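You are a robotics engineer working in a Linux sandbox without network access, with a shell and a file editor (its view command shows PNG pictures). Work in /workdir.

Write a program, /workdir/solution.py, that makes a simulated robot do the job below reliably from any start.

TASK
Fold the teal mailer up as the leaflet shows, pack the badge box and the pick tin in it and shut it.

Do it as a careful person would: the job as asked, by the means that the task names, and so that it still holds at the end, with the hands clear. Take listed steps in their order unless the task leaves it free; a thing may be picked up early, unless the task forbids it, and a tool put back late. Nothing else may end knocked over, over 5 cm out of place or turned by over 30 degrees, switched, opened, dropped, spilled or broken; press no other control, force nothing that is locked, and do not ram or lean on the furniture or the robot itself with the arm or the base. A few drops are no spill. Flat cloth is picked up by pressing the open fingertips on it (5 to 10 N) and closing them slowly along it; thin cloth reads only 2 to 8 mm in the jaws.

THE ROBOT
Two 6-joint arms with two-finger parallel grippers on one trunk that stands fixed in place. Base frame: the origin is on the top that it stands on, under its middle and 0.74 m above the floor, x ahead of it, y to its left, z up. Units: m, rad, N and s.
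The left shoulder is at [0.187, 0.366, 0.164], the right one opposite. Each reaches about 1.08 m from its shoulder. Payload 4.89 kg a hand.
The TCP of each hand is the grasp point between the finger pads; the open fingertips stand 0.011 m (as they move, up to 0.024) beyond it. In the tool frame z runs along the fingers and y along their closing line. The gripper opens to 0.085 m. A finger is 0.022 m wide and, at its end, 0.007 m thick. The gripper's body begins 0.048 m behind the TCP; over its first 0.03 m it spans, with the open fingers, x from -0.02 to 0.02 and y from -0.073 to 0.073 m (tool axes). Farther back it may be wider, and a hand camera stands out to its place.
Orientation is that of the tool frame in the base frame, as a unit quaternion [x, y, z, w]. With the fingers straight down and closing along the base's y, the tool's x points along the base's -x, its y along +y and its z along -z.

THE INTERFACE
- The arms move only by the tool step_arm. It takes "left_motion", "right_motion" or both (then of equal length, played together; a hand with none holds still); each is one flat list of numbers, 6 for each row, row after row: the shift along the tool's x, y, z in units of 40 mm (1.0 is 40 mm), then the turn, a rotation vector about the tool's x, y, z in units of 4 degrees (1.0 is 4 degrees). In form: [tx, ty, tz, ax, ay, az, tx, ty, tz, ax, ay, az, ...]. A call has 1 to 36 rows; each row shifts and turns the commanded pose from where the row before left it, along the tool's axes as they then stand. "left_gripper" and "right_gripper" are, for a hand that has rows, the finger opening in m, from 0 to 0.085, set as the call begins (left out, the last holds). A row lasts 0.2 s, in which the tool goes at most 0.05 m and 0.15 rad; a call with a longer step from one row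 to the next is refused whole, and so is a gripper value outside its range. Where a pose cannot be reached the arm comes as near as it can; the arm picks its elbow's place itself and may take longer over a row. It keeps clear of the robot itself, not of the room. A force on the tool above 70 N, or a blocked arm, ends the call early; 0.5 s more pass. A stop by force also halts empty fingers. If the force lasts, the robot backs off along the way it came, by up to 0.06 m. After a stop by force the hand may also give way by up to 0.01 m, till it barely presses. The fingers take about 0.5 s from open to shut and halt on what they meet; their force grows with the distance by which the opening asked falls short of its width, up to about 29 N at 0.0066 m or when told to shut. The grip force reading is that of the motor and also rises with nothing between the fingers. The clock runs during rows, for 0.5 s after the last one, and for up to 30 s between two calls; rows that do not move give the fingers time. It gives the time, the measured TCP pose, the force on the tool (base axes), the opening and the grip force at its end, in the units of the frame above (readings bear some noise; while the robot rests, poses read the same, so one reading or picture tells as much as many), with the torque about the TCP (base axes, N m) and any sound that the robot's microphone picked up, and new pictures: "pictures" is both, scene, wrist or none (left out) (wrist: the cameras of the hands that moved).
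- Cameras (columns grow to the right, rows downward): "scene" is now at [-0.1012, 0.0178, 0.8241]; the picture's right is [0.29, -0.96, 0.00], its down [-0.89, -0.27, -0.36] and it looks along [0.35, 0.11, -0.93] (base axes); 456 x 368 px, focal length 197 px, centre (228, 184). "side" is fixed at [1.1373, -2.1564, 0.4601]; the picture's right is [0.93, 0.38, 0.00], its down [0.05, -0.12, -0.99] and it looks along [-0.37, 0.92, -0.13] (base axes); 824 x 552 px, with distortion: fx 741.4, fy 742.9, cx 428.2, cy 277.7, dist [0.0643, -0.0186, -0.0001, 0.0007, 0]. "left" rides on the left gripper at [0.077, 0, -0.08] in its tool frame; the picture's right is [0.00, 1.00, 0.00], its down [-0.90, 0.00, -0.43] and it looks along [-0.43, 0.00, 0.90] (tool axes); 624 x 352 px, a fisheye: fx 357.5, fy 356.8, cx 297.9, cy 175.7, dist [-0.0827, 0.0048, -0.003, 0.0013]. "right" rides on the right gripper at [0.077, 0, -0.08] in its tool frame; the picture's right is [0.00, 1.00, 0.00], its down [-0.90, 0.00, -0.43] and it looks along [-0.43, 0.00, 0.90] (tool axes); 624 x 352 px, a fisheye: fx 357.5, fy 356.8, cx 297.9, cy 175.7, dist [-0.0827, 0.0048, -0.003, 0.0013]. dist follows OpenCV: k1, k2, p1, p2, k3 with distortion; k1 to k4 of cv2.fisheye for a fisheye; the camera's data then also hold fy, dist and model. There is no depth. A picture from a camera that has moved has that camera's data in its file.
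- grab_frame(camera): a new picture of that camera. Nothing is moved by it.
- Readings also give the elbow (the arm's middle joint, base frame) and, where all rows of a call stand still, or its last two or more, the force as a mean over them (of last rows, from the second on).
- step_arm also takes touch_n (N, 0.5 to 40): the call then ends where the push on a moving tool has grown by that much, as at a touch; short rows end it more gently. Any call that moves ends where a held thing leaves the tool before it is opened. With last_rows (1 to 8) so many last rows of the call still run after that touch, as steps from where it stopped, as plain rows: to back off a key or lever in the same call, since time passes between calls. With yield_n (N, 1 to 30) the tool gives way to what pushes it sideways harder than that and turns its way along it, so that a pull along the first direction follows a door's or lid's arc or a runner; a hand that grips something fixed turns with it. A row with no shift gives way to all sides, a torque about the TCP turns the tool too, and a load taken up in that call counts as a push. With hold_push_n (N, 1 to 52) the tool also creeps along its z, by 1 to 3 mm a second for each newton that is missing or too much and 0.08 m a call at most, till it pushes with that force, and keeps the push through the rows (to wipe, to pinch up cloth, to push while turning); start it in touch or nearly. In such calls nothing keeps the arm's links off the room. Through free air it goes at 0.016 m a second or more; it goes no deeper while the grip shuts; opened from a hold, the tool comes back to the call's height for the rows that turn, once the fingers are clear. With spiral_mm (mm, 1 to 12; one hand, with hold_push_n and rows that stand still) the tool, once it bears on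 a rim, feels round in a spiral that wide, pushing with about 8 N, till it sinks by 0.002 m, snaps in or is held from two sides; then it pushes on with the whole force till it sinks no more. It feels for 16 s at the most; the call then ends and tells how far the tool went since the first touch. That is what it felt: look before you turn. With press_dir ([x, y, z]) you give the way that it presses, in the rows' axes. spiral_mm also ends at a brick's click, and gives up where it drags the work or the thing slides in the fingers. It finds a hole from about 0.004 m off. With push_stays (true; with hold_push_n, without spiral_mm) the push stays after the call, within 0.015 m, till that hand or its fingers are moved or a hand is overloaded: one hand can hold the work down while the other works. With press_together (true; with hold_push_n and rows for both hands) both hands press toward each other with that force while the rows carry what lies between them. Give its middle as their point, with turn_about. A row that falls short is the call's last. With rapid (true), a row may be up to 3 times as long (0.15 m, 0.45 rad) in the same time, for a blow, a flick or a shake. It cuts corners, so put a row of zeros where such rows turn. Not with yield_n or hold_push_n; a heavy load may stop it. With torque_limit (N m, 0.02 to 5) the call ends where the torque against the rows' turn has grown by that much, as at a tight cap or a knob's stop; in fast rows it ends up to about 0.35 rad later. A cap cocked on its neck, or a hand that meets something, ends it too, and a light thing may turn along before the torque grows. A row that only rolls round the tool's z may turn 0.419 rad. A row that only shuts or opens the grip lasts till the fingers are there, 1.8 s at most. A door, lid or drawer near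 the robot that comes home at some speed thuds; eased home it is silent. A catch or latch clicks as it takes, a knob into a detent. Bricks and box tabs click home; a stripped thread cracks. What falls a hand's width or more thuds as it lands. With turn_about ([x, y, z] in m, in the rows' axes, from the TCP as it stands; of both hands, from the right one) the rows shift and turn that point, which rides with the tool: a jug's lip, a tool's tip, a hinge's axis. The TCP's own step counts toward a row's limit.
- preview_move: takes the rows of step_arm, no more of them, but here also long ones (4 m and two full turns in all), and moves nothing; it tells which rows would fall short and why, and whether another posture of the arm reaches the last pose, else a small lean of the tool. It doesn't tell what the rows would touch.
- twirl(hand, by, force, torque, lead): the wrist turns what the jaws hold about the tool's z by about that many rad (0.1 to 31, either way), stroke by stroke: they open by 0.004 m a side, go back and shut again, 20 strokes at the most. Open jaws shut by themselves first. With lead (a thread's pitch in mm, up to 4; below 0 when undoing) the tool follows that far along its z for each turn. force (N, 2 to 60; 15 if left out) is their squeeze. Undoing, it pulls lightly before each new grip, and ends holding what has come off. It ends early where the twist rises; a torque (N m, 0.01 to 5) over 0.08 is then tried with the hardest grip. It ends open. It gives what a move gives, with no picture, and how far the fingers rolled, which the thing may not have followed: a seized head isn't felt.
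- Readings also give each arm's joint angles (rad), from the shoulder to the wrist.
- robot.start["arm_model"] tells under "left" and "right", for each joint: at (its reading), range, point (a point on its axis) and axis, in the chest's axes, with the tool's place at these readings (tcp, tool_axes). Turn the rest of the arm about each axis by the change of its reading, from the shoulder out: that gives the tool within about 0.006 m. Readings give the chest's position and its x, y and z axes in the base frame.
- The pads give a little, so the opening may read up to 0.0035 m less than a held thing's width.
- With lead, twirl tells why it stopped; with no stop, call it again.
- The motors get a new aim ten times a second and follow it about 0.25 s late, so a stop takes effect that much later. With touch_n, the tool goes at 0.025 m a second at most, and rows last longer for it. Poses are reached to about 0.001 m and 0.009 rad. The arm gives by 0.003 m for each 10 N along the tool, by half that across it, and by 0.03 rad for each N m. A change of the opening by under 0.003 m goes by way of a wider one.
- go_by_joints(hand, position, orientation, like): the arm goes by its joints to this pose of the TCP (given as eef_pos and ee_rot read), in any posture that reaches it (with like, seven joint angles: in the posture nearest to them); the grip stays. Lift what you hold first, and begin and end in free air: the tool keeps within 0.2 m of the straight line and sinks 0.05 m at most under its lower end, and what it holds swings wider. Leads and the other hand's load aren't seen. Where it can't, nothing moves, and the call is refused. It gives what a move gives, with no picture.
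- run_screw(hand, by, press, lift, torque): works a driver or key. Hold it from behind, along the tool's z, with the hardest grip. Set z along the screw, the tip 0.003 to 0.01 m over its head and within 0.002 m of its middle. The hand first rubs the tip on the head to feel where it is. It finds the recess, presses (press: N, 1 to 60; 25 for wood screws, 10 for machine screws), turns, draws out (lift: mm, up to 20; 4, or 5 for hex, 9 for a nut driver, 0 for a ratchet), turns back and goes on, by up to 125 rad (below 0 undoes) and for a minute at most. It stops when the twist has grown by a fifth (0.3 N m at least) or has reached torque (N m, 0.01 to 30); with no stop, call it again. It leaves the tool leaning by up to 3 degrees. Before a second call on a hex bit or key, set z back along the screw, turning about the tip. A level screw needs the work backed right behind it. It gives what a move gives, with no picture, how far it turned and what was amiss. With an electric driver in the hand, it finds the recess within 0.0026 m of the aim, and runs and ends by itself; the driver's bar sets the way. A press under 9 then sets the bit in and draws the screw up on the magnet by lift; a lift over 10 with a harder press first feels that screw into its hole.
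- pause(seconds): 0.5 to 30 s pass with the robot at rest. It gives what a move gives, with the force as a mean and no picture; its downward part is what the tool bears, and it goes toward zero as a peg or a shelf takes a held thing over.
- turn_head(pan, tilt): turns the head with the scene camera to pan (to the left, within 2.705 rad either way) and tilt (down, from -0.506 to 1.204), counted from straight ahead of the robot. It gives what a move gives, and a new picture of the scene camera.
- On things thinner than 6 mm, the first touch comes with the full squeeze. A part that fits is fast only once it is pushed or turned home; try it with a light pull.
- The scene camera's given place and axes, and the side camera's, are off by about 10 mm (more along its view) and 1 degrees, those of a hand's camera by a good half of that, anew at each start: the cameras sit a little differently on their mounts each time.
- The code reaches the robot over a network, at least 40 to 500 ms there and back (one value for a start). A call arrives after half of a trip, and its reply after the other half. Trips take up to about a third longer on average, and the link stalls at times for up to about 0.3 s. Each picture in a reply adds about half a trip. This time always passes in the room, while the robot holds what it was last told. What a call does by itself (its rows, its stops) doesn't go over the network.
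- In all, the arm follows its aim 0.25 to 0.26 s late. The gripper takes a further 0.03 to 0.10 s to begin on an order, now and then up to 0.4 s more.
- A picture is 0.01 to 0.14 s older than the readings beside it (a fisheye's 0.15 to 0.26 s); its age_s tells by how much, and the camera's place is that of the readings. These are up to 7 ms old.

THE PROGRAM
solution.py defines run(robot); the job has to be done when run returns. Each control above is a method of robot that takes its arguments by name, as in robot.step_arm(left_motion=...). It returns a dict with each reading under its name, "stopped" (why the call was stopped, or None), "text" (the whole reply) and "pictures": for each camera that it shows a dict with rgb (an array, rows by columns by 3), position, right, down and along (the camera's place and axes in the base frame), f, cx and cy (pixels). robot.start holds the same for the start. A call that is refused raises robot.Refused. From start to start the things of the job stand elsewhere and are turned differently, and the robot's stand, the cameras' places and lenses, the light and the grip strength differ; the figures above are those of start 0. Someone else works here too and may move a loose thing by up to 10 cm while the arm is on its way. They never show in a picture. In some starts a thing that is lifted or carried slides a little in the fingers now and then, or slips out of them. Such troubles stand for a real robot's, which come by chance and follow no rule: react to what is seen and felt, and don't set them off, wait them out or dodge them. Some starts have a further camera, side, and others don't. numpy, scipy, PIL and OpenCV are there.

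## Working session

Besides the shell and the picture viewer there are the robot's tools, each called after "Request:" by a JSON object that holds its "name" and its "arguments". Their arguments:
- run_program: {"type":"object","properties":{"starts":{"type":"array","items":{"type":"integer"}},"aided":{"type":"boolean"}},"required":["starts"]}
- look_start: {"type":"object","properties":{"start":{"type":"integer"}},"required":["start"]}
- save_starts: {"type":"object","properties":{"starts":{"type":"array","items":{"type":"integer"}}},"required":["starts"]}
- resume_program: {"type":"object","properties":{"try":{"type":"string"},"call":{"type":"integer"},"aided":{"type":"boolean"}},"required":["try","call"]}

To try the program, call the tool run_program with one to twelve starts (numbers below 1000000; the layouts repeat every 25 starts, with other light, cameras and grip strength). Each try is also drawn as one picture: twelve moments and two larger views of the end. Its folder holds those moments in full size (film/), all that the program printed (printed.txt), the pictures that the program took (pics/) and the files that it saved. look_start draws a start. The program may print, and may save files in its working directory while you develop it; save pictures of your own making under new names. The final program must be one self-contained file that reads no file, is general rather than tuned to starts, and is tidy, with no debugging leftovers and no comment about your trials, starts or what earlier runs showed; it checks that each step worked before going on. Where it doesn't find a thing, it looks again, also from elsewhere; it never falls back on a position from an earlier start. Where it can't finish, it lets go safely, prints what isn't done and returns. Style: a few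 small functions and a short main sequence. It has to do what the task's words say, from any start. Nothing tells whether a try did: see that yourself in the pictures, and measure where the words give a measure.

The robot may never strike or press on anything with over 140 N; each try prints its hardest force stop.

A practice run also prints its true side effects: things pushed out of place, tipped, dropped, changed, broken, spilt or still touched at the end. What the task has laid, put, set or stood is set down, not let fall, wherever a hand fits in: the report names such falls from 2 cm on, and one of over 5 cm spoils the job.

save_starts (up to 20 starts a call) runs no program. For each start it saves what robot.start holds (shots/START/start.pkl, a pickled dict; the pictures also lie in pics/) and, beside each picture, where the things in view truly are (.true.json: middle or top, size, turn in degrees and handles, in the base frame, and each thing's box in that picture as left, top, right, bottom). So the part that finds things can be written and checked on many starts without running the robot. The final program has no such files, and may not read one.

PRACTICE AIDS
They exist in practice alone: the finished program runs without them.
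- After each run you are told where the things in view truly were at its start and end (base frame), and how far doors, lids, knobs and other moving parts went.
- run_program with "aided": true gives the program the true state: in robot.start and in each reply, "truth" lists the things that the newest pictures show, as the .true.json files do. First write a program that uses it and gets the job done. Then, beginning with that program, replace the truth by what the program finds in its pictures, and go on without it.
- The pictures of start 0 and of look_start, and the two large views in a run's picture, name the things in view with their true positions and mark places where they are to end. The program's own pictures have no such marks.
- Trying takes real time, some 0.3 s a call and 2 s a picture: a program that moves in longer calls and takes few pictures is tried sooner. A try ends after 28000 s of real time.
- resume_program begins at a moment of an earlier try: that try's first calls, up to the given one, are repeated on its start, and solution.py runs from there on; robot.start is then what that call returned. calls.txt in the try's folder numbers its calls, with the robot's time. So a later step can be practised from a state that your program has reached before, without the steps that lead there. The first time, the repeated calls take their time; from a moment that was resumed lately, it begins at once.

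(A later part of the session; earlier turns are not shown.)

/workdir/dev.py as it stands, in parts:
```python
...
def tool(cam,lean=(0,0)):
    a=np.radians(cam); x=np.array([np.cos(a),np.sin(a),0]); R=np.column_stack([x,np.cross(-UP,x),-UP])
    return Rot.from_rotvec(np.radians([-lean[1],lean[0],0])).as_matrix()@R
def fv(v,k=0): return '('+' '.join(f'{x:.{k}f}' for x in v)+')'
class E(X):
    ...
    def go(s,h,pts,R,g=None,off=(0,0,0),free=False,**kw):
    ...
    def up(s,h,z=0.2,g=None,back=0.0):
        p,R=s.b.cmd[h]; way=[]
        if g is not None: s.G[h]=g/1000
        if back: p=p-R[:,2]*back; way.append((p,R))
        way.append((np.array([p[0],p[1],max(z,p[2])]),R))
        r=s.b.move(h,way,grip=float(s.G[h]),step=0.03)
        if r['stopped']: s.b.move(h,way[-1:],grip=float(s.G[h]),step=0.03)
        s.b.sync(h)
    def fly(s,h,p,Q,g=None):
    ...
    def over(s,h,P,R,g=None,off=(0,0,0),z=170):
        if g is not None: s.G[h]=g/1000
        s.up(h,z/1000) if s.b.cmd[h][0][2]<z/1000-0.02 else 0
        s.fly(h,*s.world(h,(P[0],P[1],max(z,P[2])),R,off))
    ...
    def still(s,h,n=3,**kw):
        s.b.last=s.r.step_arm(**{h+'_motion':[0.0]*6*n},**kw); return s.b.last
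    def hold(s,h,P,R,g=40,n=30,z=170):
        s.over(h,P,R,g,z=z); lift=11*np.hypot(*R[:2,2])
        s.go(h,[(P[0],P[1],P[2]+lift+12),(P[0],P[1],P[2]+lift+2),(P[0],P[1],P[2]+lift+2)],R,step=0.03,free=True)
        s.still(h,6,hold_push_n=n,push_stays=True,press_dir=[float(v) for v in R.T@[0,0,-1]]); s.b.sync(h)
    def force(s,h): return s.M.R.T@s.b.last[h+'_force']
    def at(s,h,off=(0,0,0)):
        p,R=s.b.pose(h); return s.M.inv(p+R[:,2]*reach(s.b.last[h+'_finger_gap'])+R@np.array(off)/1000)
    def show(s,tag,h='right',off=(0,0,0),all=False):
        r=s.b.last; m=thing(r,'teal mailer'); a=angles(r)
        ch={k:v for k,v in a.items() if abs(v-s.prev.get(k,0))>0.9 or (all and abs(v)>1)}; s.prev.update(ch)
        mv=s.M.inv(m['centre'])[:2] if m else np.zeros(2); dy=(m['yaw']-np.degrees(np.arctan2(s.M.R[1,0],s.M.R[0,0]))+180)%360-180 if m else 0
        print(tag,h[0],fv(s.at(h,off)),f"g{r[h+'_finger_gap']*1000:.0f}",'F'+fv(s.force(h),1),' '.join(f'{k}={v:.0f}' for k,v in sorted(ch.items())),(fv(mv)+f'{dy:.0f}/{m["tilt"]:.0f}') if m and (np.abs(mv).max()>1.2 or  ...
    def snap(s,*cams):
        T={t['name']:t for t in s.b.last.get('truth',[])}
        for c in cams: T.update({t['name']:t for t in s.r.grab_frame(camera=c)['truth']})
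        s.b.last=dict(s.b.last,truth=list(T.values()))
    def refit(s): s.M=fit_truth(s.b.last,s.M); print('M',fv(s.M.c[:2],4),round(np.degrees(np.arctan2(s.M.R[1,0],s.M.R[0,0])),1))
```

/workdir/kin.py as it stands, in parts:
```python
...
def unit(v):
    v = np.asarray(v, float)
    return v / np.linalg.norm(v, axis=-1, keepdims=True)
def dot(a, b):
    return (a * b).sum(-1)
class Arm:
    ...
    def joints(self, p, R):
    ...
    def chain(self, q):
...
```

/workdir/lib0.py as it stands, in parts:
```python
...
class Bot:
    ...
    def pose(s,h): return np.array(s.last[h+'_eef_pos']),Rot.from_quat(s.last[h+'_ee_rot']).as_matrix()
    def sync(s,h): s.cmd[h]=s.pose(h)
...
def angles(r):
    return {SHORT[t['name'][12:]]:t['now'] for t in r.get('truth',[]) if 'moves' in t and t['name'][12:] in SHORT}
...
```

```bash
cd /workdir; tail -2 runs/019_start4/calls.txt; cat > solution.py <<'E'
exec(open('/workdir/dev.py').read())
import time
def run(robot):
    x=E(robot); h='right'; t0=time.time(); x.snap('right'); x.refit()
    R=tool(180,(0,6)); off=(0,35,0)
    x.over(h,(0,272,0),R,70,off,z=100)
    x.hold('left',(0,-28,3),tool(270,(0,-28)),g=40,n=25,z=120); x.show('hold','left')
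    x.go(h,[(0,271,12),(0,271,2),(0,271,2)],R,off=off,step=0.03,free=True); x.snap('right','left'); x.show('down',off=off)
    x.go(h,[(0,271,-0.3),(0,266.5,-0.3)],R,off=off,step=0.003); x.show('edge',off=off)
    pd=[float(v) for v in R.T@[0,-1,0]]
    x.still(h,5,hold_push_n=8,press_dir=pd); x.show('pre',off=off); x.b.sync(h)
    Y0=x.at(h,off)[1]
    for k in(0,15):
        x.go(h,[(0,Y0-52.5*(1-np.cos(a)),-0.3+52.5*np.sin(a)) for a in np.radians(k+np.arange(3,16,3))],R,off=off,hold_push_n=6,press_dir=pd); x.show(f'lift{k+15}',off=off)
    x.b.sync(h)
    x.go(h,[(0,253,31),(0,240,32),(0,225,30)],R,off=off,step=0.008); x.show('push',off=off)
    R=tool(180)
    x.go(h,[(0,215,25),(0,215,10)],R,off=off,step=0.008); x.show('vert',off=off)
    x.go(h,[(0,213.5,10)]*2,R,g=30,step=0.02); x.go(h,[(0,213.5,10)]*3,R,g=0); x.show('pinch'); x.snap('side')
    for c0,c1 in((0,40),(40,80)):
        pts=[]
        for c in np.linspace(c0,c1,9)[1:]:
            r=161-6.5*(c/90)**2; pts.append((0,52.5+r*np.cos(np.radians(c)),10+r*np.sin(np.radians(c))))
        x.go(h,pts,R); x.snap('scene'); x.show(f'pull{c1}')
    Y,z=pts[-1][1:]
    x.go(h,[(0,Y,z)]*2+[(0,Y,140)]*2,R,g=10,step=0.008); x.show('slide')
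    x.go(h,[(0,Y,140)]*3,R,g=0); x.show('regrip'); x.snap('side','scene')
    def rod(t,a):
        t,a=np.radians([t,a]); return (0,52.5+59*np.cos(t)+86.5*np.cos(a),1.5+59*np.sin(t)+86.5*np.sin(a))
    last=61
    for t1 in(90,120,140,152,160):
        ts=np.linspace(last,t1,5)[1:]; last=t1; al=np.interp(ts,[90,150],[90,80])
        x.go(h,[rod(t,a) for t,a in zip(ts,al)],[tool(180,(0,90-a)) for a in al]); x.show(f'rod{t1}'); print('   hold',fv(x.force('left'),1))
    x.snap('side','scene')
    ts=np.linspace(160,88,9)[1:]; al=np.linspace(80,60,9)[1:]
    x.go(h,[rod(t,a) for t,a in zip(ts,al)],[tool(180,(0,90-a)) for a in al]); x.show('back')
    x.go(h,[rod(88,60)]*3,tool(180,(0,30)),g=40); x.up(h,0.25,back=0.09); x.snap('side','scene','right'); x.show('free',all=True)
    print(time.time()-t0,x.b.last['time_s'])
E
```

```text
71 84.6 s step_arm
72 84.7 s grab_frame
```

Request:
{"name": "resume_program", "arguments": {"try": "runs/019_start4", "call": 72, "aided": true}}

```text
start 4: the program ran to its end; ended at 138 s after 41 calls; force stops 2, the hardest at 84 N; side effects: mailer is still touched; picture: runs/020_start4/film.png
truly, at the start (base frame, m): teal mailer middle [0.301, 0.001, 0.002], turned 112.0 degrees; badge box middle [0.221, -0.269, 0.009], turned -117.0 degrees; teal mailer inside top [0.297, 0.0, 0.003], turned 112.0 degrees; pick tin middle [0.378, 0.355, 0.008], turned -39.0 degrees; teal mailer left inner wall middle [0.369, -0.163, 0.002], turned to 0.0 degrees (shut 90.0, open 0.0); teal mailer left front ear middle [0.415, -0.063, 0.002], turned to -0.0 degrees (shut 90.0, open 0.0); teal mailer left wall top middle [0.357, -0.133, 0.002], turned to 0.0 degrees (shut 90.0, open 0.0); teal mailer left outer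 wall middle [0.344, -0.103, 0.002], turned to -0.0 degrees (shut 90.0, open 0.0); teal mailer left back ear middle [0.266, -0.124, 0.002], turned to 0.0 degrees (shut 90.0, open 0.0); teal mailer front wall middle [0.377, 0.033, 0.002], turned to 0.0 degrees (shut 90.0, open 0.0)
truly, at the end (base frame, m): teal mailer middle [0.348, 0.021, 0.002], turned 113.0 degrees; badge box middle [0.221, -0.269, 0.009], turned -117.0 degrees; teal mailer inside top [0.344, 0.019, 0.003], turned 113.0 degrees; pick tin middle [0.378, 0.355, 0.008], turned -39.0 degrees; teal mailer front wall middle [0.423, 0.052, 0.002], turned to 0.7 degrees (shut 90.0, open 0.0); teal mailer back wall middle [0.272, -0.011, 0.005], turned to 5.9 degrees (shut 90.0, open 0.0); teal mailer left outer wall middle [0.391, -0.084, 0.002], turned to 0.2 degrees (shut 90.0, open 0.0); teal mailer right outer wall middle [0.304, 0.125, 0.002], turned to 0.2 degrees (shut 90.0, open 0.0); teal mailer left front ear middle [0.462, -0.043, 0.002], turned to 0.5 degrees (shut 90.0, open 0.0); teal mailer right front ear middle [0.382, 0.147, 0.002], turned to 0.3 degrees (shut 90.0, open 0.0); teal mailer left back ear middle [0.313, -0.105, 0.005], turned to 0.4 degrees (shut 90.0, open 0.0); teal mailer right back ear middle [0.234, 0.084, 0.004], turned to 0.1 degrees (shut 90.0, open 0.0); teal mailer left wall top middle [0.404, -0.114, 0.002], turned to -0.2 degrees (shut 90.0, open 0.0); teal mailer right wall top middle [0.291, 0.155, 0.002], turned to 0.0 degrees (shut 90.0, open 0.0); teal mailer lid middle [0.202, -0.041, 0.027], turned to 16.5 degrees (shut 90.0, open 0.0); teal mailer left inner wall middle [0.417, -0.144, 0.002], turned to -0.1 degrees (shut 90.0, open 0.0)
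truly, parts that move: teal mailer left inner wall turns from 90 (shut) to 0 (open) degrees: 0 at the start, -0.1 to 0 on the way, -0.1 at the end; teal mailer left front ear turns from 90 (shut) to 0 (open) degrees: -0 at the start, -0 to 0.5 on the way, 0.5 at the end; teal mailer left wall top turns from 90 (shut) to 0 (open) degrees: 0 at the start, -0.2 to 0 on the way, -0.2 at the end; teal mailer left outer wall turns from 90 (shut) to 0 (open) degrees: -0 at the start, -0 to 0.4 on the way, 0.2 at the end; teal mailer left back ear turns from 90 (shut) to 0 (open) degrees: 0 at the start, 0 to 0.4 on the way, 0.4 at the end; teal mailer front wall turns from 90 (shut) to 0 (open) degrees: 0 at the start, 0 to 0.7 on the way, 0.7 at the end; teal mailer back wall turns from 90 (shut) to 0 (open) degrees: -0 at the start, -0 to 25.7 on the way, 5.9 at the end; teal mailer right outer wall turns from 90 (shut) to 0 (open) degrees: -0 at the start, -0 to 0.9 on the way, 0.2 at the end
M (0.3096 0.0060) 112.3
hold l (-1 -29 7) g42 F(1.8 4.7 24.4)  
down r (1 270 2) g70 F(0.2 0.9 -0.7)  
edge r (0 267 0) g70 F(0.4 1.8 3.8)  
pre r (0 264 0) g71 F(-0.7 7.3 1.9)  
lift15 r (0 263 13) g71 F(-0.4 5.8 0.6) B=2 lid=2 (-1 -1)-0/0
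lift30 r (0 261 25) g71 F(1.5 7.0 -0.1) B=3 lid=5 tuck=2 (0 -2)-0/0
push r (0 232 44) g78 F(-1.2 25.2 31.4) B=-0 lid=-0 tuck=56 (-0 -6)-0/0
stopped stopped in row 4 (right hand): the force on the tool passed its limit at 84 N (the readings are from after the stop); the commanded pose is now the measured one
vert r (0 220 47) g85 F(0.3 0.4 -0.6) tuck=26 wL=1 wR=1 (-1 -40)-0/0
pinch r (1 215 13) g12 F(-1.6 7.1 11.1) tuck=18 (-1 -42)-0/0
pull40 r (-0 177 113) g3 F(-0.9 0.5 -1.6) B=16 lid=12 tuck=40 (-1 -40)1/1
pull80 r (-1 81 166) g3 F(1.9 0.2 -0.5) B=26 lid=42 tuck=48 (-2 -41)1/0
slide r (-0 81 143) g10 F(-0.7 2.0 2.7) B=14 lid=47 tuck=70 (-1 -41)1/0
regrip r (-0 81 142) g0 F(-1.1 0.5 0.4) B=6 lid=16 tuck=33 (-1 -41)1/0
rod90 r (1 54 149) g0 F(0.1 1.5 0.8)  (-1 -41)1/0
   hold (-0.2 -0.7 2.9)
rod120 r (0 32 142) g0 F(0.3 -0.6 -0.1)  (-1 -41)1/0
   hold (-0.4 -0.4 3.3)
rod140 r (-0 21 128) g0 F(-0.1 -0.4 -0.3)  (-1 -41)1/0
   hold (-0.4 -0.1 2.7)
rod152 r (-1 16 118) g0 F(0.8 0.2 0.7)  (-1 -41)1/0
   hold (0.4 -0.5 3.8)
rod160 r (0 14 109) g0 F(0.3 -1.0 0.1)  (-1 -41)1/0
   hold (-0.1 0.2 3.7)
back r (-2 100 136) g0 F(0.0 0.1 1.2)  (-1 -41)1/0
free r (-0 146 231) g40 F(0.3 0.2 0.7) B=6 lid=16 (-1 -41)1/0
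96.3834879398346 137.2
```

```bash
cd /workdir; cat > solution.py <<'E'
exec(open('/workdir/dev.py').read())
import time
def run(robot):
    x=E(robot); h='right'; t0=time.time(); x.snap('right'); x.refit()
    R=tool(270); off=(-11,0,0)   # narrow side faces +Y
    x.over(h,(0,-118,0),R,50,off,z=100)
    x.hold('left',(0,30,3),tool(90,(0,20)),g=40,n=25,z=120); x.show('hold','left')
    x.go(h,[(0,-116,12),(0,-116,2),(0,-116,2)],R,off=off,step=0.03,free=True); x.snap('right','left'); x.show('down',off=off)
    x.go(h,[(0,-116,-0.3),(0,-111.5,-0.3)],R,off=off,step=0.003); x.show('edge',off=off)
    x.still(h,5,hold_push_n=8,press_dir=[-1.,0,0]); x.show('pre',off=off)
    x.b.sync(h); Y0=x.at(h,off)[1]
    pv=lambda a,r:(0,-52.5-r*np.cos(np.radians(a))-1.5*np.sin(np.radians(a)),1.2+r*np.sin(np.radians(a))-1.5*np.cos(np.radians(a)))
    x.still(h,3); x.show('stay',off=off)
    for k in(0,15,30,45):
        x.go(h,[pv(a,-52.5-Y0-1.5) for a in k+np.arange(3,16,3)],R,off=off); x.show(f'lift{k+15}',off=off)
    x.go(h,[(0,-100,62),(0,-118,55),(0,-118,8)],R,off=off,step=0.02); x.show('out',off=off)
    # second stage: edge slides on the finger
    def edge(a,d): p=pv(a,58.5); return (0,p[1],p[2]-d)
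    a0=angles(x.b.last)['F']
    x.go(h,[edge(a,15) for a in np.linspace(a0,60,5)],R,off=off,touch_n=15); x.show('s60',off=off)
    x.go(h,[edge(a,15) for a in np.linspace(60,90,5)[1:]]+[edge(90,15)]*5,R,off=off,touch_n=15); x.show('s90',off=off)
    for a in(110,130,110,90,70,130,150):
        x.go(h,[pv(b,43) for b in np.linspace(angles(x.b.last)['F'],a,4)[1:]],R,off=off,touch_n=15); x.still(h,8); x.show(f'a{a}',off=off)
    x.go(h,[pv(b,43) for b in np.linspace(150,80,6)[1:]],R,off=off); x.up(h,0.12); x.show('free',off=off,all=True)
    x.up('left',0.12,g=46)
    print(time.time()-t0,x.b.last['time_s'],list(x.b.last))
E
```

```text
(no output)
```

Request:
{"name": "run_program", "arguments": {"starts": [4], "aided": true}}

```text
start 4: the program crashed; ended at 13 s after 5 calls; force stops 0; side effects: none; picture: runs/021_start4/film.png
truly, at the start (base frame, m): teal mailer middle [0.301, 0.001, 0.002], turned 112.0 degrees; badge box middle [0.221, -0.269, 0.009], turned -117.0 degrees; teal mailer inside top [0.297, 0.0, 0.003], turned 112.0 degrees; pick tin middle [0.378, 0.355, 0.008], turned -39.0 degrees; teal mailer left inner wall middle [0.369, -0.163, 0.002], turned to 0.0 degrees (shut 90.0, open 0.0); teal mailer left front ear middle [0.415, -0.063, 0.002], turned to -0.0 degrees (shut 90.0, open 0.0); teal mailer left wall top middle [0.357, -0.133, 0.002], turned to 0.0 degrees (shut 90.0, open 0.0); teal mailer left outer wall middle [0.344, -0.103, 0.002], turned to -0.0 degrees (shut 90.0, open 0.0); teal mailer left back ear middle [0.266, -0.124, 0.002], turned to 0.0 degrees (shut 90.0, open 0.0); teal mailer front wall middle [0.377, 0.033, 0.002], turned to 0.0 degrees (shut 90.0, open 0.0)
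truly, at the end (base frame, m): teal mailer middle [0.301, 0.001, 0.002], turned 112.0 degrees; badge box middle [0.221, -0.269, 0.009], turned -117.0 degrees; teal mailer inside top [0.297, 0.0, 0.003], turned 112.0 degrees; pick tin middle [0.378, 0.355, 0.008], turned -39.0 degrees; teal mailer front wall middle [0.377, 0.033, 0.002], turned to 0.0 degrees (shut 90.0, open 0.0); teal mailer left front ear middle [0.415, -0.063, 0.002], turned to -0.0 degrees (shut 90.0, open 0.0); teal mailer right front ear middle [0.336, 0.127, 0.002], turned to -0.0 degrees (shut 90.0, open 0.0); teal mailer left outer wall middle [0.344, -0.103, 0.002], turned to -0.0 degrees (shut 90.0, open 0.0); teal mailer right outer wall middle [0.258, 0.106, 0.002], turned to -0.0 degrees (shut 90.0, open 0.0); teal mailer left wall top middle [0.357, -0.133, 0.002], turned to 0.0 degrees (shut 90.0, open 0.0); teal mailer right wall top middle [0.245, 0.136, 0.002], turned to 0.0 degrees (shut 90.0, open 0.0); teal mailer back wall middle [0.225, -0.03, 0.002], turned to -0.0 degrees (shut 90.0, open 0.0); teal mailer left inner wall middle [0.369, -0.163, 0.002], turned to 0.0 degrees (shut 90.0, open 0.0); teal mailer right inner wall middle [0.233, 0.166, 0.002], turned to 0.0 degrees (shut 90.0, open 0.0); teal mailer left back ear middle [0.266, -0.124, 0.002], turned to 0.0 degrees (shut 90.0, open 0.0); teal mailer right back ear middle [0.187, 0.066, 0.002], turned to 0.0 degrees (shut 90.0, open 0.0)
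truly, parts that move: teal mailer left inner wall turns from 90 (shut) to 0 (open) degrees: 0 at the start, 0 to 0 on the way, 0 at the end; teal mailer left front ear turns from 90 (shut) to 0 (open) degrees: -0 at the start, -0 to -0 on the way, -0 at the end; teal mailer left wall top turns from 90 (shut) to 0 (open) degrees: 0 at the start, 0 to 0 on the way, 0 at the end; teal mailer left outer wall turns from 90 (shut) to 0 (open) degrees: -0 at the start, -0 to -0 on the way, -0 at the end; teal mailer left back ear turns from 90 (shut) to 0 (open) degrees: 0 at the start, 0 to 0 on the way, 0 at the end; teal mailer front wall turns from 90 (shut) to 0 (open) degrees: 0 at the start, 0 to 0 on the way, 0 at the end; teal mailer right front ear turns from 90 (shut) to 0 (open) degrees: -0 at the start, -0 to -0 on the way, -0 at the end; teal mailer right outer wall turns from 90 (shut) to 0 (open) degrees: -0 at the start, -0 to -0 on the way, -0 at the end
M (0.3013 0.0009) 112.3
OFF [0.2336 0.1443 0.1039] time_s: 13.2
left_eef_pos: [0.5, 0.1309, 0.2452]
left_ee_rot: [-0.085, 0.993, 0.063, 0.049]
left_force: [-1.0, 1.0, -0.3]
left_torque: [0.02, -0.01, 0.0]
left_finger_gap: 0.0398
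left_gripper_force: 0.0
left_joint angles: [0.398, 0.08, 0.0, 1.766, 1.873, 1.728, 0.567]
left_elbow: [0.0897, 0.4005, 0.5
Traceback (most recent call last):
  File "solution.py", line 7, in run
    x.hold('left',(0,30,3),tool(90,(0,20)),g=40,n=25,z=120); x.show('hold','left')
    ~~~~~~^^^^^^^^^^^^^^^^^^^^^^^^^^^^^^^^^^^^^^^^^^^^^^^^^
  File "<string>", line 62, in hold
  File "<string>", line 55, in over
  File "<string>", line 51, in fly
Exception: fly fell short
```

```bash
cd /workdir; cat > solution.py <<'E'
exec(open('/workdir/dev.py').read())
import time,pickle
def run(robot):
    x=E(robot); t0=time.time(); rng=np.random.default_rng(0); D=[]
    def prev(h,way):
        p,R=x.b.pose(h); rows=[]
        for q,Q in way:
            rows+=[*(R.T@(q-p)/0.04),*(Rot.from_matrix(R.T@Q).as_rotvec()/np.radians(4))]; p,R=q,Q
        return robot.preview_move(**{h+'_motion':[float(v) for v in rows]})
    x.G={'left':0.0,'right':0.0}
    x.fly('right',np.array([0.4,-0.28,0.25]),tool(180))
    for k,(cam,lean,g) in enumerate(((90,(0,0),0),(180,(0,25),85))):
        x.fly('left',np.array([0.33,0.05,0.1]),tool(cam,lean),g=g); x.still('left'); x.still('right',right_gripper=g/1000)
        for i in range(45):
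            if i<35:
                R=tool(rng.uniform(90,290),rng.uniform(-35,35,2)); end=np.array([0.33,0.05,rng.uniform(0.04,0.25)]); a=rng.uniform(-2.9,-0.2); d=np.array([np.cos(a),np.sin(a),0])
                ts=np.linspace(0.25,0,35)
            else:
                R=tool(rng.uniform(90,290),rng.uniform(-25,25,2)); end=np.array([0.0,0.0,rng.uniform(0.03,0.3)]); a=rng.uniform(-1.3,0.2); d=np.array([np.cos(a),np.sin(a),0]); ts=np.linspace(0.24,0,35)
            way=[(end+d*t,R) for t in ts]
            try: r=prev('right',way)
            except robot.Refused as e: print(e); continue
            if k==0 and i in(0,1,36): print(r['text'][:700])
            D.append((x.b.pose('left'),g,way,r['text']))
    pickle.dump(D,open('tmp/prev.pkl','wb')); print(time.time()-t0,x.b.last['time_s'])
E
```

```text
(no output)
```

Request:
{"name": "run_program", "arguments": {"starts": [4], "aided": true}}

```text
start 4: the program crashed; ended at 25 s after 98 calls; force stops 0; side effects: none; picture: runs/022_start4/film.png
truly, at the start (base frame, m): teal mailer middle [0.301, 0.001, 0.002], turned 112.0 degrees; badge box middle [0.221, -0.269, 0.009], turned -117.0 degrees; teal mailer inside top [0.297, 0.0, 0.003], turned 112.0 degrees; pick tin middle [0.378, 0.355, 0.008], turned -39.0 degrees; teal mailer left inner wall middle [0.369, -0.163, 0.002], turned to 0.0 degrees (shut 90.0, open 0.0); teal mailer left front ear middle [0.415, -0.063, 0.002], turned to -0.0 degrees (shut 90.0, open 0.0); teal mailer left wall top middle [0.357, -0.133, 0.002], turned to 0.0 degrees (shut 90.0, open 0.0); teal mailer left outer wall middle [0.344, -0.103, 0.002], turned to -0.0 degrees (shut 90.0, open 0.0); teal mailer left back ear middle [0.266, -0.124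, 0.002], turned to 0.0 degrees (shut 90.0, open 0.0); teal mailer front wall middle [0.377, 0.033, 0.002], turned to 0.0 degrees (shut 90.0, open 0.0)
truly, at the end (base frame, m): teal mailer middle [0.301, 0.001, 0.002], turned 112.0 degrees; badge box middle [0.221, -0.269, 0.009], turned -117.0 degrees; teal mailer inside top [0.297, 0.0, 0.003], turned 112.0 degrees; pick tin middle [0.378, 0.355, 0.008], turned -39.0 degrees; teal mailer front wall middle [0.377, 0.033, 0.002], turned to 0.0 degrees (shut 90.0, open 0.0); teal mailer right front ear middle [0.336, 0.127, 0.002], turned to -0.0 degrees (shut 90.0, open 0.0); teal mailer right outer wall middle [0.258, 0.106, 0.002], turned to -0.0 degrees (shut 90.0, open 0.0); teal mailer right wall top middle [0.245, 0.136, 0.002], turned to 0.0 degrees (shut 90.0, open 0.0); teal mailer back wall middle [0.225, -0.03, 0.002], turned to -0.0 degrees (shut 90.0, open 0.0); teal mailer left front ear middle [0.415, -0.063, 0.002], turned to -0.0 degrees (shut 90.0, open 0.0); teal mailer right back ear middle [0.187, 0.066, 0.002], turned to 0.0 degrees (shut 90.0, open 0.0); teal mailer right inner wall middle [0.233, 0.166, 0.002], turned to 0.0 degrees (shut 90.0, open 0.0); teal mailer left outer wall middle [0.344, -0.103, 0.002], turned to -0.0 degrees (shut 90.0, open 0.0); teal mailer left wall top middle [0.357, -0.133, 0.002], turned to 0.0 degrees (shut 90.0, open 0.0); teal mailer left back ear middle [0.266, -0.124, 0.002], turned to 0.0 degrees (shut 90.0, open 0.0); teal mailer lid middle [0.151, -0.06, 0.002], turned to -0.0 degrees (shut 90.0, open 0.0)
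truly, parts that move: teal mailer left inner wall turns from 90 (shut) to 0 (open) degrees: 0 at the start, 0 to 0 on the way, 0 at the end; teal mailer left front ear turns from 90 (shut) to 0 (open) degrees: -0 at the start, -0 to -0 on the way, -0 at the end; teal mailer left wall top turns from 90 (shut) to 0 (open) degrees: 0 at the start, 0 to 0 on the way, 0 at the end; teal mailer left outer wall turns from 90 (shut) to 0 (open) degrees: -0 at the start, -0 to -0 on the way, -0 at the end; teal mailer left back ear turns from 90 (shut) to 0 (open) degrees: 0 at the start, 0 to 0 on the way, 0 at the end; teal mailer front wall turns from 90 (shut) to 0 (open) degrees: 0 at the start, 0 to 0 on the way, 0 at the end; teal mailer left lid wing turns from 90 (shut) to 0 (open) degrees: 0 at the start, 0 to 0 on the way, 0 at the end; teal mailer back wall turns from 90 (shut) to 0 (open) degrees: -0 at the start, -0 to -0 on the way, -0 at the end
every row is in reach
right hand would fall short: row 21, 22, 23, 24, 25, 26, 27, 28, 29, 30, 31, 32, 33, 34, 35 (row 21: the arm would meet the other arm; short by 0.006 m and 0.0 rad; no clear posture reaches the last pose from here; it does with the tool turned by [-0.035, 0.506, -0.14] rad about the base axes)
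right hand would fall short: row 29, 30, 31, 32, 33, 34, 35 (row 29: the arm would meet the robot's body; short by 0.007 m and 0.0 rad; no clear posture reaches the last pose from here)
Traceback (most recent call last):
  File "solution.py", line 25, in run
    pickle.dump(D,open('tmp/prev.pkl','wb')); print(time.time()-t0,x.b.last['time_s'])
                  ~~~~^^^^^^^^^^^^^^^^^^^^^
FileNotFoundError: [Errno 2] No such file or directory: 'tmp/prev.pkl'
```

```bash
cd /workdir; sed -i "s#tmp/prev.pkl#prev.pkl#; s#if k==0 and i in(0,1,36): print(r\['text'\]\[:700\])#pass#; s#print(time.time()-t0,x.b.last\['time_s'\])#print(t0%10000,time.time()%10000,x.b.last['time_s'])#; s#range(45)#range(60)#; s#i<35#i<40#" solution.py
```

```text
(no output)
```

Request:
{"name": "run_program", "arguments": {"starts": [4,2], "aided": true}}

```text
start 4: the program ran to its end; ended at 29 s after 128 calls; force stops 0; side effects: none; picture: runs/023_start4/film.png
truly, at the start (base frame, m): teal mailer middle [0.301, 0.001, 0.002], turned 112.0 degrees; badge box middle [0.221, -0.269, 0.009], turned -117.0 degrees; teal mailer inside top [0.297, 0.0, 0.003], turned 112.0 degrees; pick tin middle [0.378, 0.355, 0.008], turned -39.0 degrees; teal mailer left inner wall middle [0.369, -0.163, 0.002], turned to 0.0 degrees (shut 90.0, open 0.0); teal mailer left front ear middle [0.415, -0.063, 0.002], turned to -0.0 degrees (shut 90.0, open 0.0); teal mailer left wall top middle [0.357, -0.133, 0.002], turned to 0.0 degrees (shut 90.0, open 0.0); teal mailer left outer wall middle [0.344, -0.103, 0.002], turned to -0.0 degrees (shut 90.0, open 0.0); teal mailer left back ear middle [0.266, -0.124, 0.002], turned to 0.0 degrees (shut 90.0, open 0.0); teal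 mailer front wall middle [0.377, 0.033, 0.002], turned to 0.0 degrees (shut 90.0, open 0.0)
truly, at the end (base frame, m): teal mailer middle [0.301, 0.001, 0.002], turned 112.0 degrees; badge box middle [0.221, -0.269, 0.009], turned -117.0 degrees; teal mailer inside top [0.297, 0.0, 0.003], turned 112.0 degrees; pick tin middle [0.378, 0.355, 0.008], turned -39.0 degrees; teal mailer front wall middle [0.377, 0.033, 0.002], turned to 0.0 degrees (shut 90.0, open 0.0); teal mailer right front ear middle [0.336, 0.127, 0.002], turned to -0.0 degrees (shut 90.0, open 0.0); teal mailer right outer wall middle [0.258, 0.106, 0.002], turned to -0.0 degrees (shut 90.0, open 0.0); teal mailer right wall top middle [0.245, 0.136, 0.002], turned to 0.0 degrees (shut 90.0, open 0.0); teal mailer back wall middle [0.225, -0.03, 0.002], turned to -0.0 degrees (shut 90.0, open 0.0); teal mailer left front ear middle [0.415, -0.063, 0.002], turned to -0.0 degrees (shut 90.0, open 0.0); teal mailer right back ear middle [0.187, 0.066, 0.002], turned to 0.0 degrees (shut 90.0, open 0.0); teal mailer right inner wall middle [0.233, 0.166, 0.002], turned to 0.0 degrees (shut 90.0, open 0.0); teal mailer left outer wall middle [0.344, -0.103, 0.002], turned to -0.0 degrees (shut 90.0, open 0.0); teal mailer left wall top middle [0.357, -0.133, 0.002], turned to 0.0 degrees (shut 90.0, open 0.0); teal mailer left back ear middle [0.266, -0.124, 0.002], turned to 0.0 degrees (shut 90.0, open 0.0); teal mailer lid middle [0.151, -0.06, 0.002], turned to -0.0 degrees (shut 90.0, open 0.0)
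truly, parts that move: teal mailer left inner wall turns from 90 (shut) to 0 (open) degrees: 0 at the start, 0 to 0 on the way, 0 at the end; teal mailer left front ear turns from 90 (shut) to 0 (open) degrees: -0 at the start, -0 to -0 on the way, -0 at the end; teal mailer left wall top turns from 90 (shut) to 0 (open) degrees: 0 at the start, 0 to 0 on the way, 0 at the end; teal mailer left outer wall turns from 90 (shut) to 0 (open) degrees: -0 at the start, -0 to -0 on the way, -0 at the end; teal mailer left back ear turns from 90 (shut) to 0 (open) degrees: 0 at the start, 0 to 0 on the way, 0 at the end; teal mailer front wall turns from 90 (shut) to 0 (open) degrees: 0 at the start, 0 to 0 on the way, 0 at the end; teal mailer left lid wing turns from 90 (shut) to 0 (open) degrees: 0 at the start, 0 to 0 on the way, 0 at the end; teal mailer back wall turns from 90 (shut) to 0 (open) degrees: -0 at the start, -0 to -0 on the way, -0 at the end
4997.519950866699 5087.688955068588 21.8

start 2: the program ran to its end; ended at 45 s after 128 calls; force stops 0; side effects: none; picture: runs/023_start2/film.png
truly, at the start (base frame, m): teal mailer middle [0.337, 0.056, 0.002], turned 78.0 degrees; badge box middle [0.228, -0.35, 0.009], turned 106.0 degrees; teal mailer inside top [0.333, 0.056, 0.003], turned 78.0 degrees; pick tin middle [0.235, 0.315, 0.008], turned 58.0 degrees; teal mailer right inner wall middle [0.374, 0.23, 0.002], turned to 0.0 degrees (shut 90.0, open 0.0); teal mailer right front ear middle [0.437, 0.139, 0.002], turned to -0.0 degrees (shut 90.0, open 0.0); teal mailer right wall top middle [0.368, 0.198, 0.002], turned to 0.0 degrees (shut 90.0, open 0.0); teal mailer left front ear middle [0.394, -0.062, 0.002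], turned to -0.0 degrees (shut 90.0, open 0.0); teal mailer right outer wall middle [0.361, 0.166, 0.002], turned to -0.0 degrees (shut 90.0, open 0.0); teal mailer front wall middle [0.417, 0.038, 0.002], turned to 0.0 degrees (shut 90.0, open 0.0); teal mailer right back ear middle [0.28, 0.173, 0.002], turned to 0.0 degrees (shut 90.0, open 0.0); teal mailer left wall top middle [0.307, -0.087, 0.002], turned to 0.0 degrees (shut 90.0, open 0.0); teal mailer left inner wall middle [0.3, -0.119, 0.002], turned to 0.0 degrees (shut 90.0, open 0.0); teal mailer left outer wall middle [0.313, -0.055, 0.002], turned to -0.0 degrees (shut 90.0, open 0.0)
truly, at the end (base frame, m): teal mailer middle [0.337, 0.056, 0.002], turned 78.0 degrees; badge box middle [0.228, -0.35, 0.009], turned 106.0 degrees; teal mailer inside top [0.333, 0.056, 0.003], turned 78.0 degrees; pick tin middle [0.235, 0.315, 0.008], turned 58.0 degrees; teal mailer back wall middle [0.257, 0.073, 0.002], turned to -0.0 degrees (shut 90.0, open 0.0); teal mailer front wall middle [0.417, 0.038, 0.002], turned to 0.0 degrees (shut 90.0, open 0.0); teal mailer left outer wall middle [0.313, -0.055, 0.002], turned to -0.0 degrees (shut 90.0, open 0.0); teal mailer right outer wall middle [0.361, 0.166, 0.002], turned to -0.0 degrees (shut 90.0, open 0.0); teal mailer left back ear middle [0.237, -0.028, 0.002], turned to 0.0 degrees (shut 90.0, open 0.0); teal mailer left front ear middle [0.394, -0.062, 0.002], turned to -0.0 degrees (shut 90.0, open 0.0); teal mailer right back ear middle [0.28, 0.173, 0.002], turned to 0.0 degrees (shut 90.0, open 0.0); teal mailer left wall top middle [0.307, -0.087, 0.002], turned to 0.0 degrees (shut 90.0, open 0.0); teal mailer right front ear middle [0.437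, 0.139, 0.002], turned to -0.0 degrees (shut 90.0, open 0.0); teal mailer right wall top middle [0.368, 0.198, 0.002], turned to 0.0 degrees (shut 90.0, open 0.0); teal mailer lid middle [0.178, 0.09, 0.002], turned to -0.0 degrees (shut 90.0, open 0.0); teal mailer left inner wall middle [0.3, -0.119, 0.002], turned to 0.0 degrees (shut 90.0, open 0.0)
truly, parts that move: teal mailer right inner wall turns from 90 (shut) to 0 (open) degrees: 0 at the start, 0 to 0 on the way, 0 at the end; teal mailer right front ear turns from 90 (shut) to 0 (open) degrees: -0 at the start, -0 to -0 on the way, -0 at the end; teal mailer right wall top turns from 90 (shut) to 0 (open) degrees: 0 at the start, 0 to 0 on the way, 0 at the end; teal mailer left front ear turns from 90 (shut) to 0 (open) degrees: -0 at the start, -0 to -0 on the way, -0 at the end; teal mailer right outer wall turns from 90 (shut) to 0 (open) degrees: -0 at the start, -0 to -0 on the way, -0 at the end; teal mailer front wall turns from 90 (shut) to 0 (open) degrees: 0 at the start, 0 to 0 on the way, 0 at the end; teal mailer right back ear turns from 90 (shut) to 0 (open) degrees: 0 at the start, 0 to 0 on the way, 0 at the end; teal mailer left wall top turns from 90 (shut) to 0 (open) degrees: 0 at the start, 0 to 0 on the way, 0 at the end
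4995.8446135520935 5101.680712461472 30.2
```

```bash
cd /workdir; cat > clr.py <<'E'
exec(open('/workdir/dev.py').read())
import pickle,re
s0=pickle.load(open('/workdir/shots/4/start.pkl','rb'))
A={h:Arm(s0['arm_model'][h],np.array(s0['chest position'])) for h in('left','right')}
NAMES='col sh up el fore w1 w2 w3 body kn f1 f2 cam'.split()
def caps(arm,p,R,g):
    P,R=arm.chain(arm.joints(p,R)); t=P[7]; T=lambda x,y,z:t+R@[x,y,z]
    w=0.043+0.14*g
    return np.array([(P[0]*[1,1,0],P[0]),(P[0],P[1]),(P[1],P[2]),(P[2],P[3]),(P[3],P[4]),(P[4],P[5]),(P[5],P[6]),(P[6],T(0,0,-0.16)),(T(0,0,-0.16),T(0,0,-0.09)),(T(0,-w,-0.068),T(0,w,-0.068)),(T(0,-g/2-.005,0.005),T(0,-w,-0.06)),(T(0,g/2+.005,0.005),T(0,w,-0.06)),(T(0.03,0,-0.12),T(0.08,0,-0.095))]),np.array([.065,.062,.055,.06,.045,.042,.042,.04,.04,.02,.013,.013,.025])
def segdist(a,b):
    p,d=a[:,None,0],(a[:,1]-a[:,0])[:,None]; q,e=b[None,:,0],(b[:,1]-b[:,0])[None]
    r=p-q; dd,ee,de=dot(d,d),dot(e,e),dot(d,e)
    s=np.clip((de*dot(e,r)-ee*dot(d,r))/(dd*ee-de*de+1e-12),0,1); t=np.clip((de*s+dot(e,r))/ee,0,1); s=np.clip((de*t-dot(d,r))/dd,0,1)
    return np.linalg.norm(r+s[...,None]*d-t[...,None]*e,axis=-1)
if __name__=='__main__':
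  for st in(4,2):
    D=pickle.load(open(f'runs/023_start{st}/prev.pkl','rb')); out={}
    for lp,g,way,txt in D:
        m=re.search(r'\(row (\d+): ([^;]*); short by ([\d.]+)',txt)
        if not m: continue
        i=int(m[1])-1
        if i==0 and float(m[3])>0.012: continue
        p,R=way[i]; p=p+unit(way[0][0]-way[-1][0])*float(m[3])
        c,r=caps(A['right'],p,R,g/1000)
        if 'other' in m[2]:
            c2,r2=caps(A['left'],*lp,g/1000); d=segdist(c,c2)-r[:,None]-r2; a,b=np.unravel_index(d.argmin(),d.shape); out.setdefault('-'.join(sorted([NAMES[a],NAMES[b]])),[]).append(round(d.min()*1000))
        elif 'body' in m[2]:
            d=segdist(c,np.array([[[0,0,0],[0,0,0.8]]]))[:,0]-r; a=d.argmin(); k=c[a][np.argmin(np.hypot(c[a][:,0],c[a][:,1]))]; out.setdefault('post '+NAMES[a],[]).append((round(d.min()*1000),fv(k*100)))
        else: out.setdefault(m[2],[]).append(1)
    for k,v in sorted(out.items()): print(st,k,*v)
E
python3 clr.py
```

```text
4 body-body -3 -5
4 body-cam -47 -54 -54 -40
4 body-f1 -38
4 body-f2 -13 -31 0
4 body-kn 14 -8 -40 -31
4 body-w2 18 8 13 7 10 17 7
4 body-w3 14 10
4 cam-cam -44
4 cam-f1 -1
4 cam-kn -12 -38
4 cam-w2 -13
4 cam-w3 -7 -6 -38
4 f1-f2 -2
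4 f2-kn -30
4 kn-kn -10
4 kn-w3 2 -2 -1 -1 3
4 post body (7, '(-0 -5 29)') (6, '(4 -2 18)') (4, '(4 -1 18)') (-5, '(2 -3 18)') (-7, '(2 -2 36)')
4 post cam (195, '(9 -20 22)') (3, '(3 -1 15)') (-20, '(2 0 40)') (-22, '(-1 0 31)') (191, '(6 -21 22)')
4 post f1 (0, '(1 -0 22)')
4 post f2 (11, '(2 0 16)') (-8, '(-0 -0 23)')
4 post kn (35, '(5 -2 9)') (-9, '(-0 -1 29)') (-18, '(-0 -0 30)') (-10, '(0 -1 25)') (-17, '(-0 1 27)') (-3, '(2 1 22)')
4 post w1 (-32, '(-2 1 52)')
4 post w2 (5, '(1 -5 49)') (-15, '(3 0 32)') (-20, '(-1 -2 42)') (-39, '(0 -1 46)') (-15, '(3 3 44)') (-29, '(2 1 40)') (4, '(5 -1 32)') (-34, '(-0 -5 43)')
4 w1-w2 16
4 w1-w3 4
4 w2-w2 14 14 -1 2 13
4 w2-w3 10 16 -2 11 21 5 0
2 body-body -4 -8
2 body-cam -45 -53 -41
2 body-f1 -39
2 body-f2 -14 -34 -1
2 body-kn 11 -7 -41 -31
2 body-w2 17 10 13 8 9 14 6
2 body-w3 16 8
2 cam-cam -44
2 cam-f1 -3
2 cam-kn -13 -40
2 cam-w2 -14
2 cam-w3 -10 -4 -37
2 f1-f2 -2
2 f2-kn -29
2 kn-kn -10
2 kn-w3 1 0 -1 -5 2
2 post body (7, '(-0 -5 29)') (6, '(4 -2 18)') (4, '(4 -1 18)') (9, '(4 -3 18)') (-9, '(2 -2 36)')
2 post cam (195, '(9 -20 22)') (1, '(2 -1 15)') (-20, '(2 0 40)') (-21, '(-1 0 31)') (174, '(14 -14 14)') (190, '(6 -21 22)')
2 post f1 (-2, '(1 -0 22)')
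2 post f2 (9, '(2 0 16)') (-9, '(-0 -0 23)')
2 post kn (34, '(5 -2 9)') (-10, '(-1 -1 29)') (-17, '(-0 -0 30)') (-11, '(0 -1 25)') (-17, '(-0 1 27)') (-4, '(2 1 22)')
2 post w1 (-32, '(-2 1 52)')
2 post w2 (3, '(1 -4 49)') (-16, '(3 0 32)') (-22, '(-1 -2 42)') (-40, '(-0 -1 46)') (-17, '(3 3 44)') (-30, '(2 1 40)') (2, '(4 -1 32)') (-36, '(-0 -5 43)')
2 w1-w2 18 20
2 w1-w3 1
2 w2-w2 12 0 4 12
2 w2-w3 7 15 -4 11 14 6 -1
```

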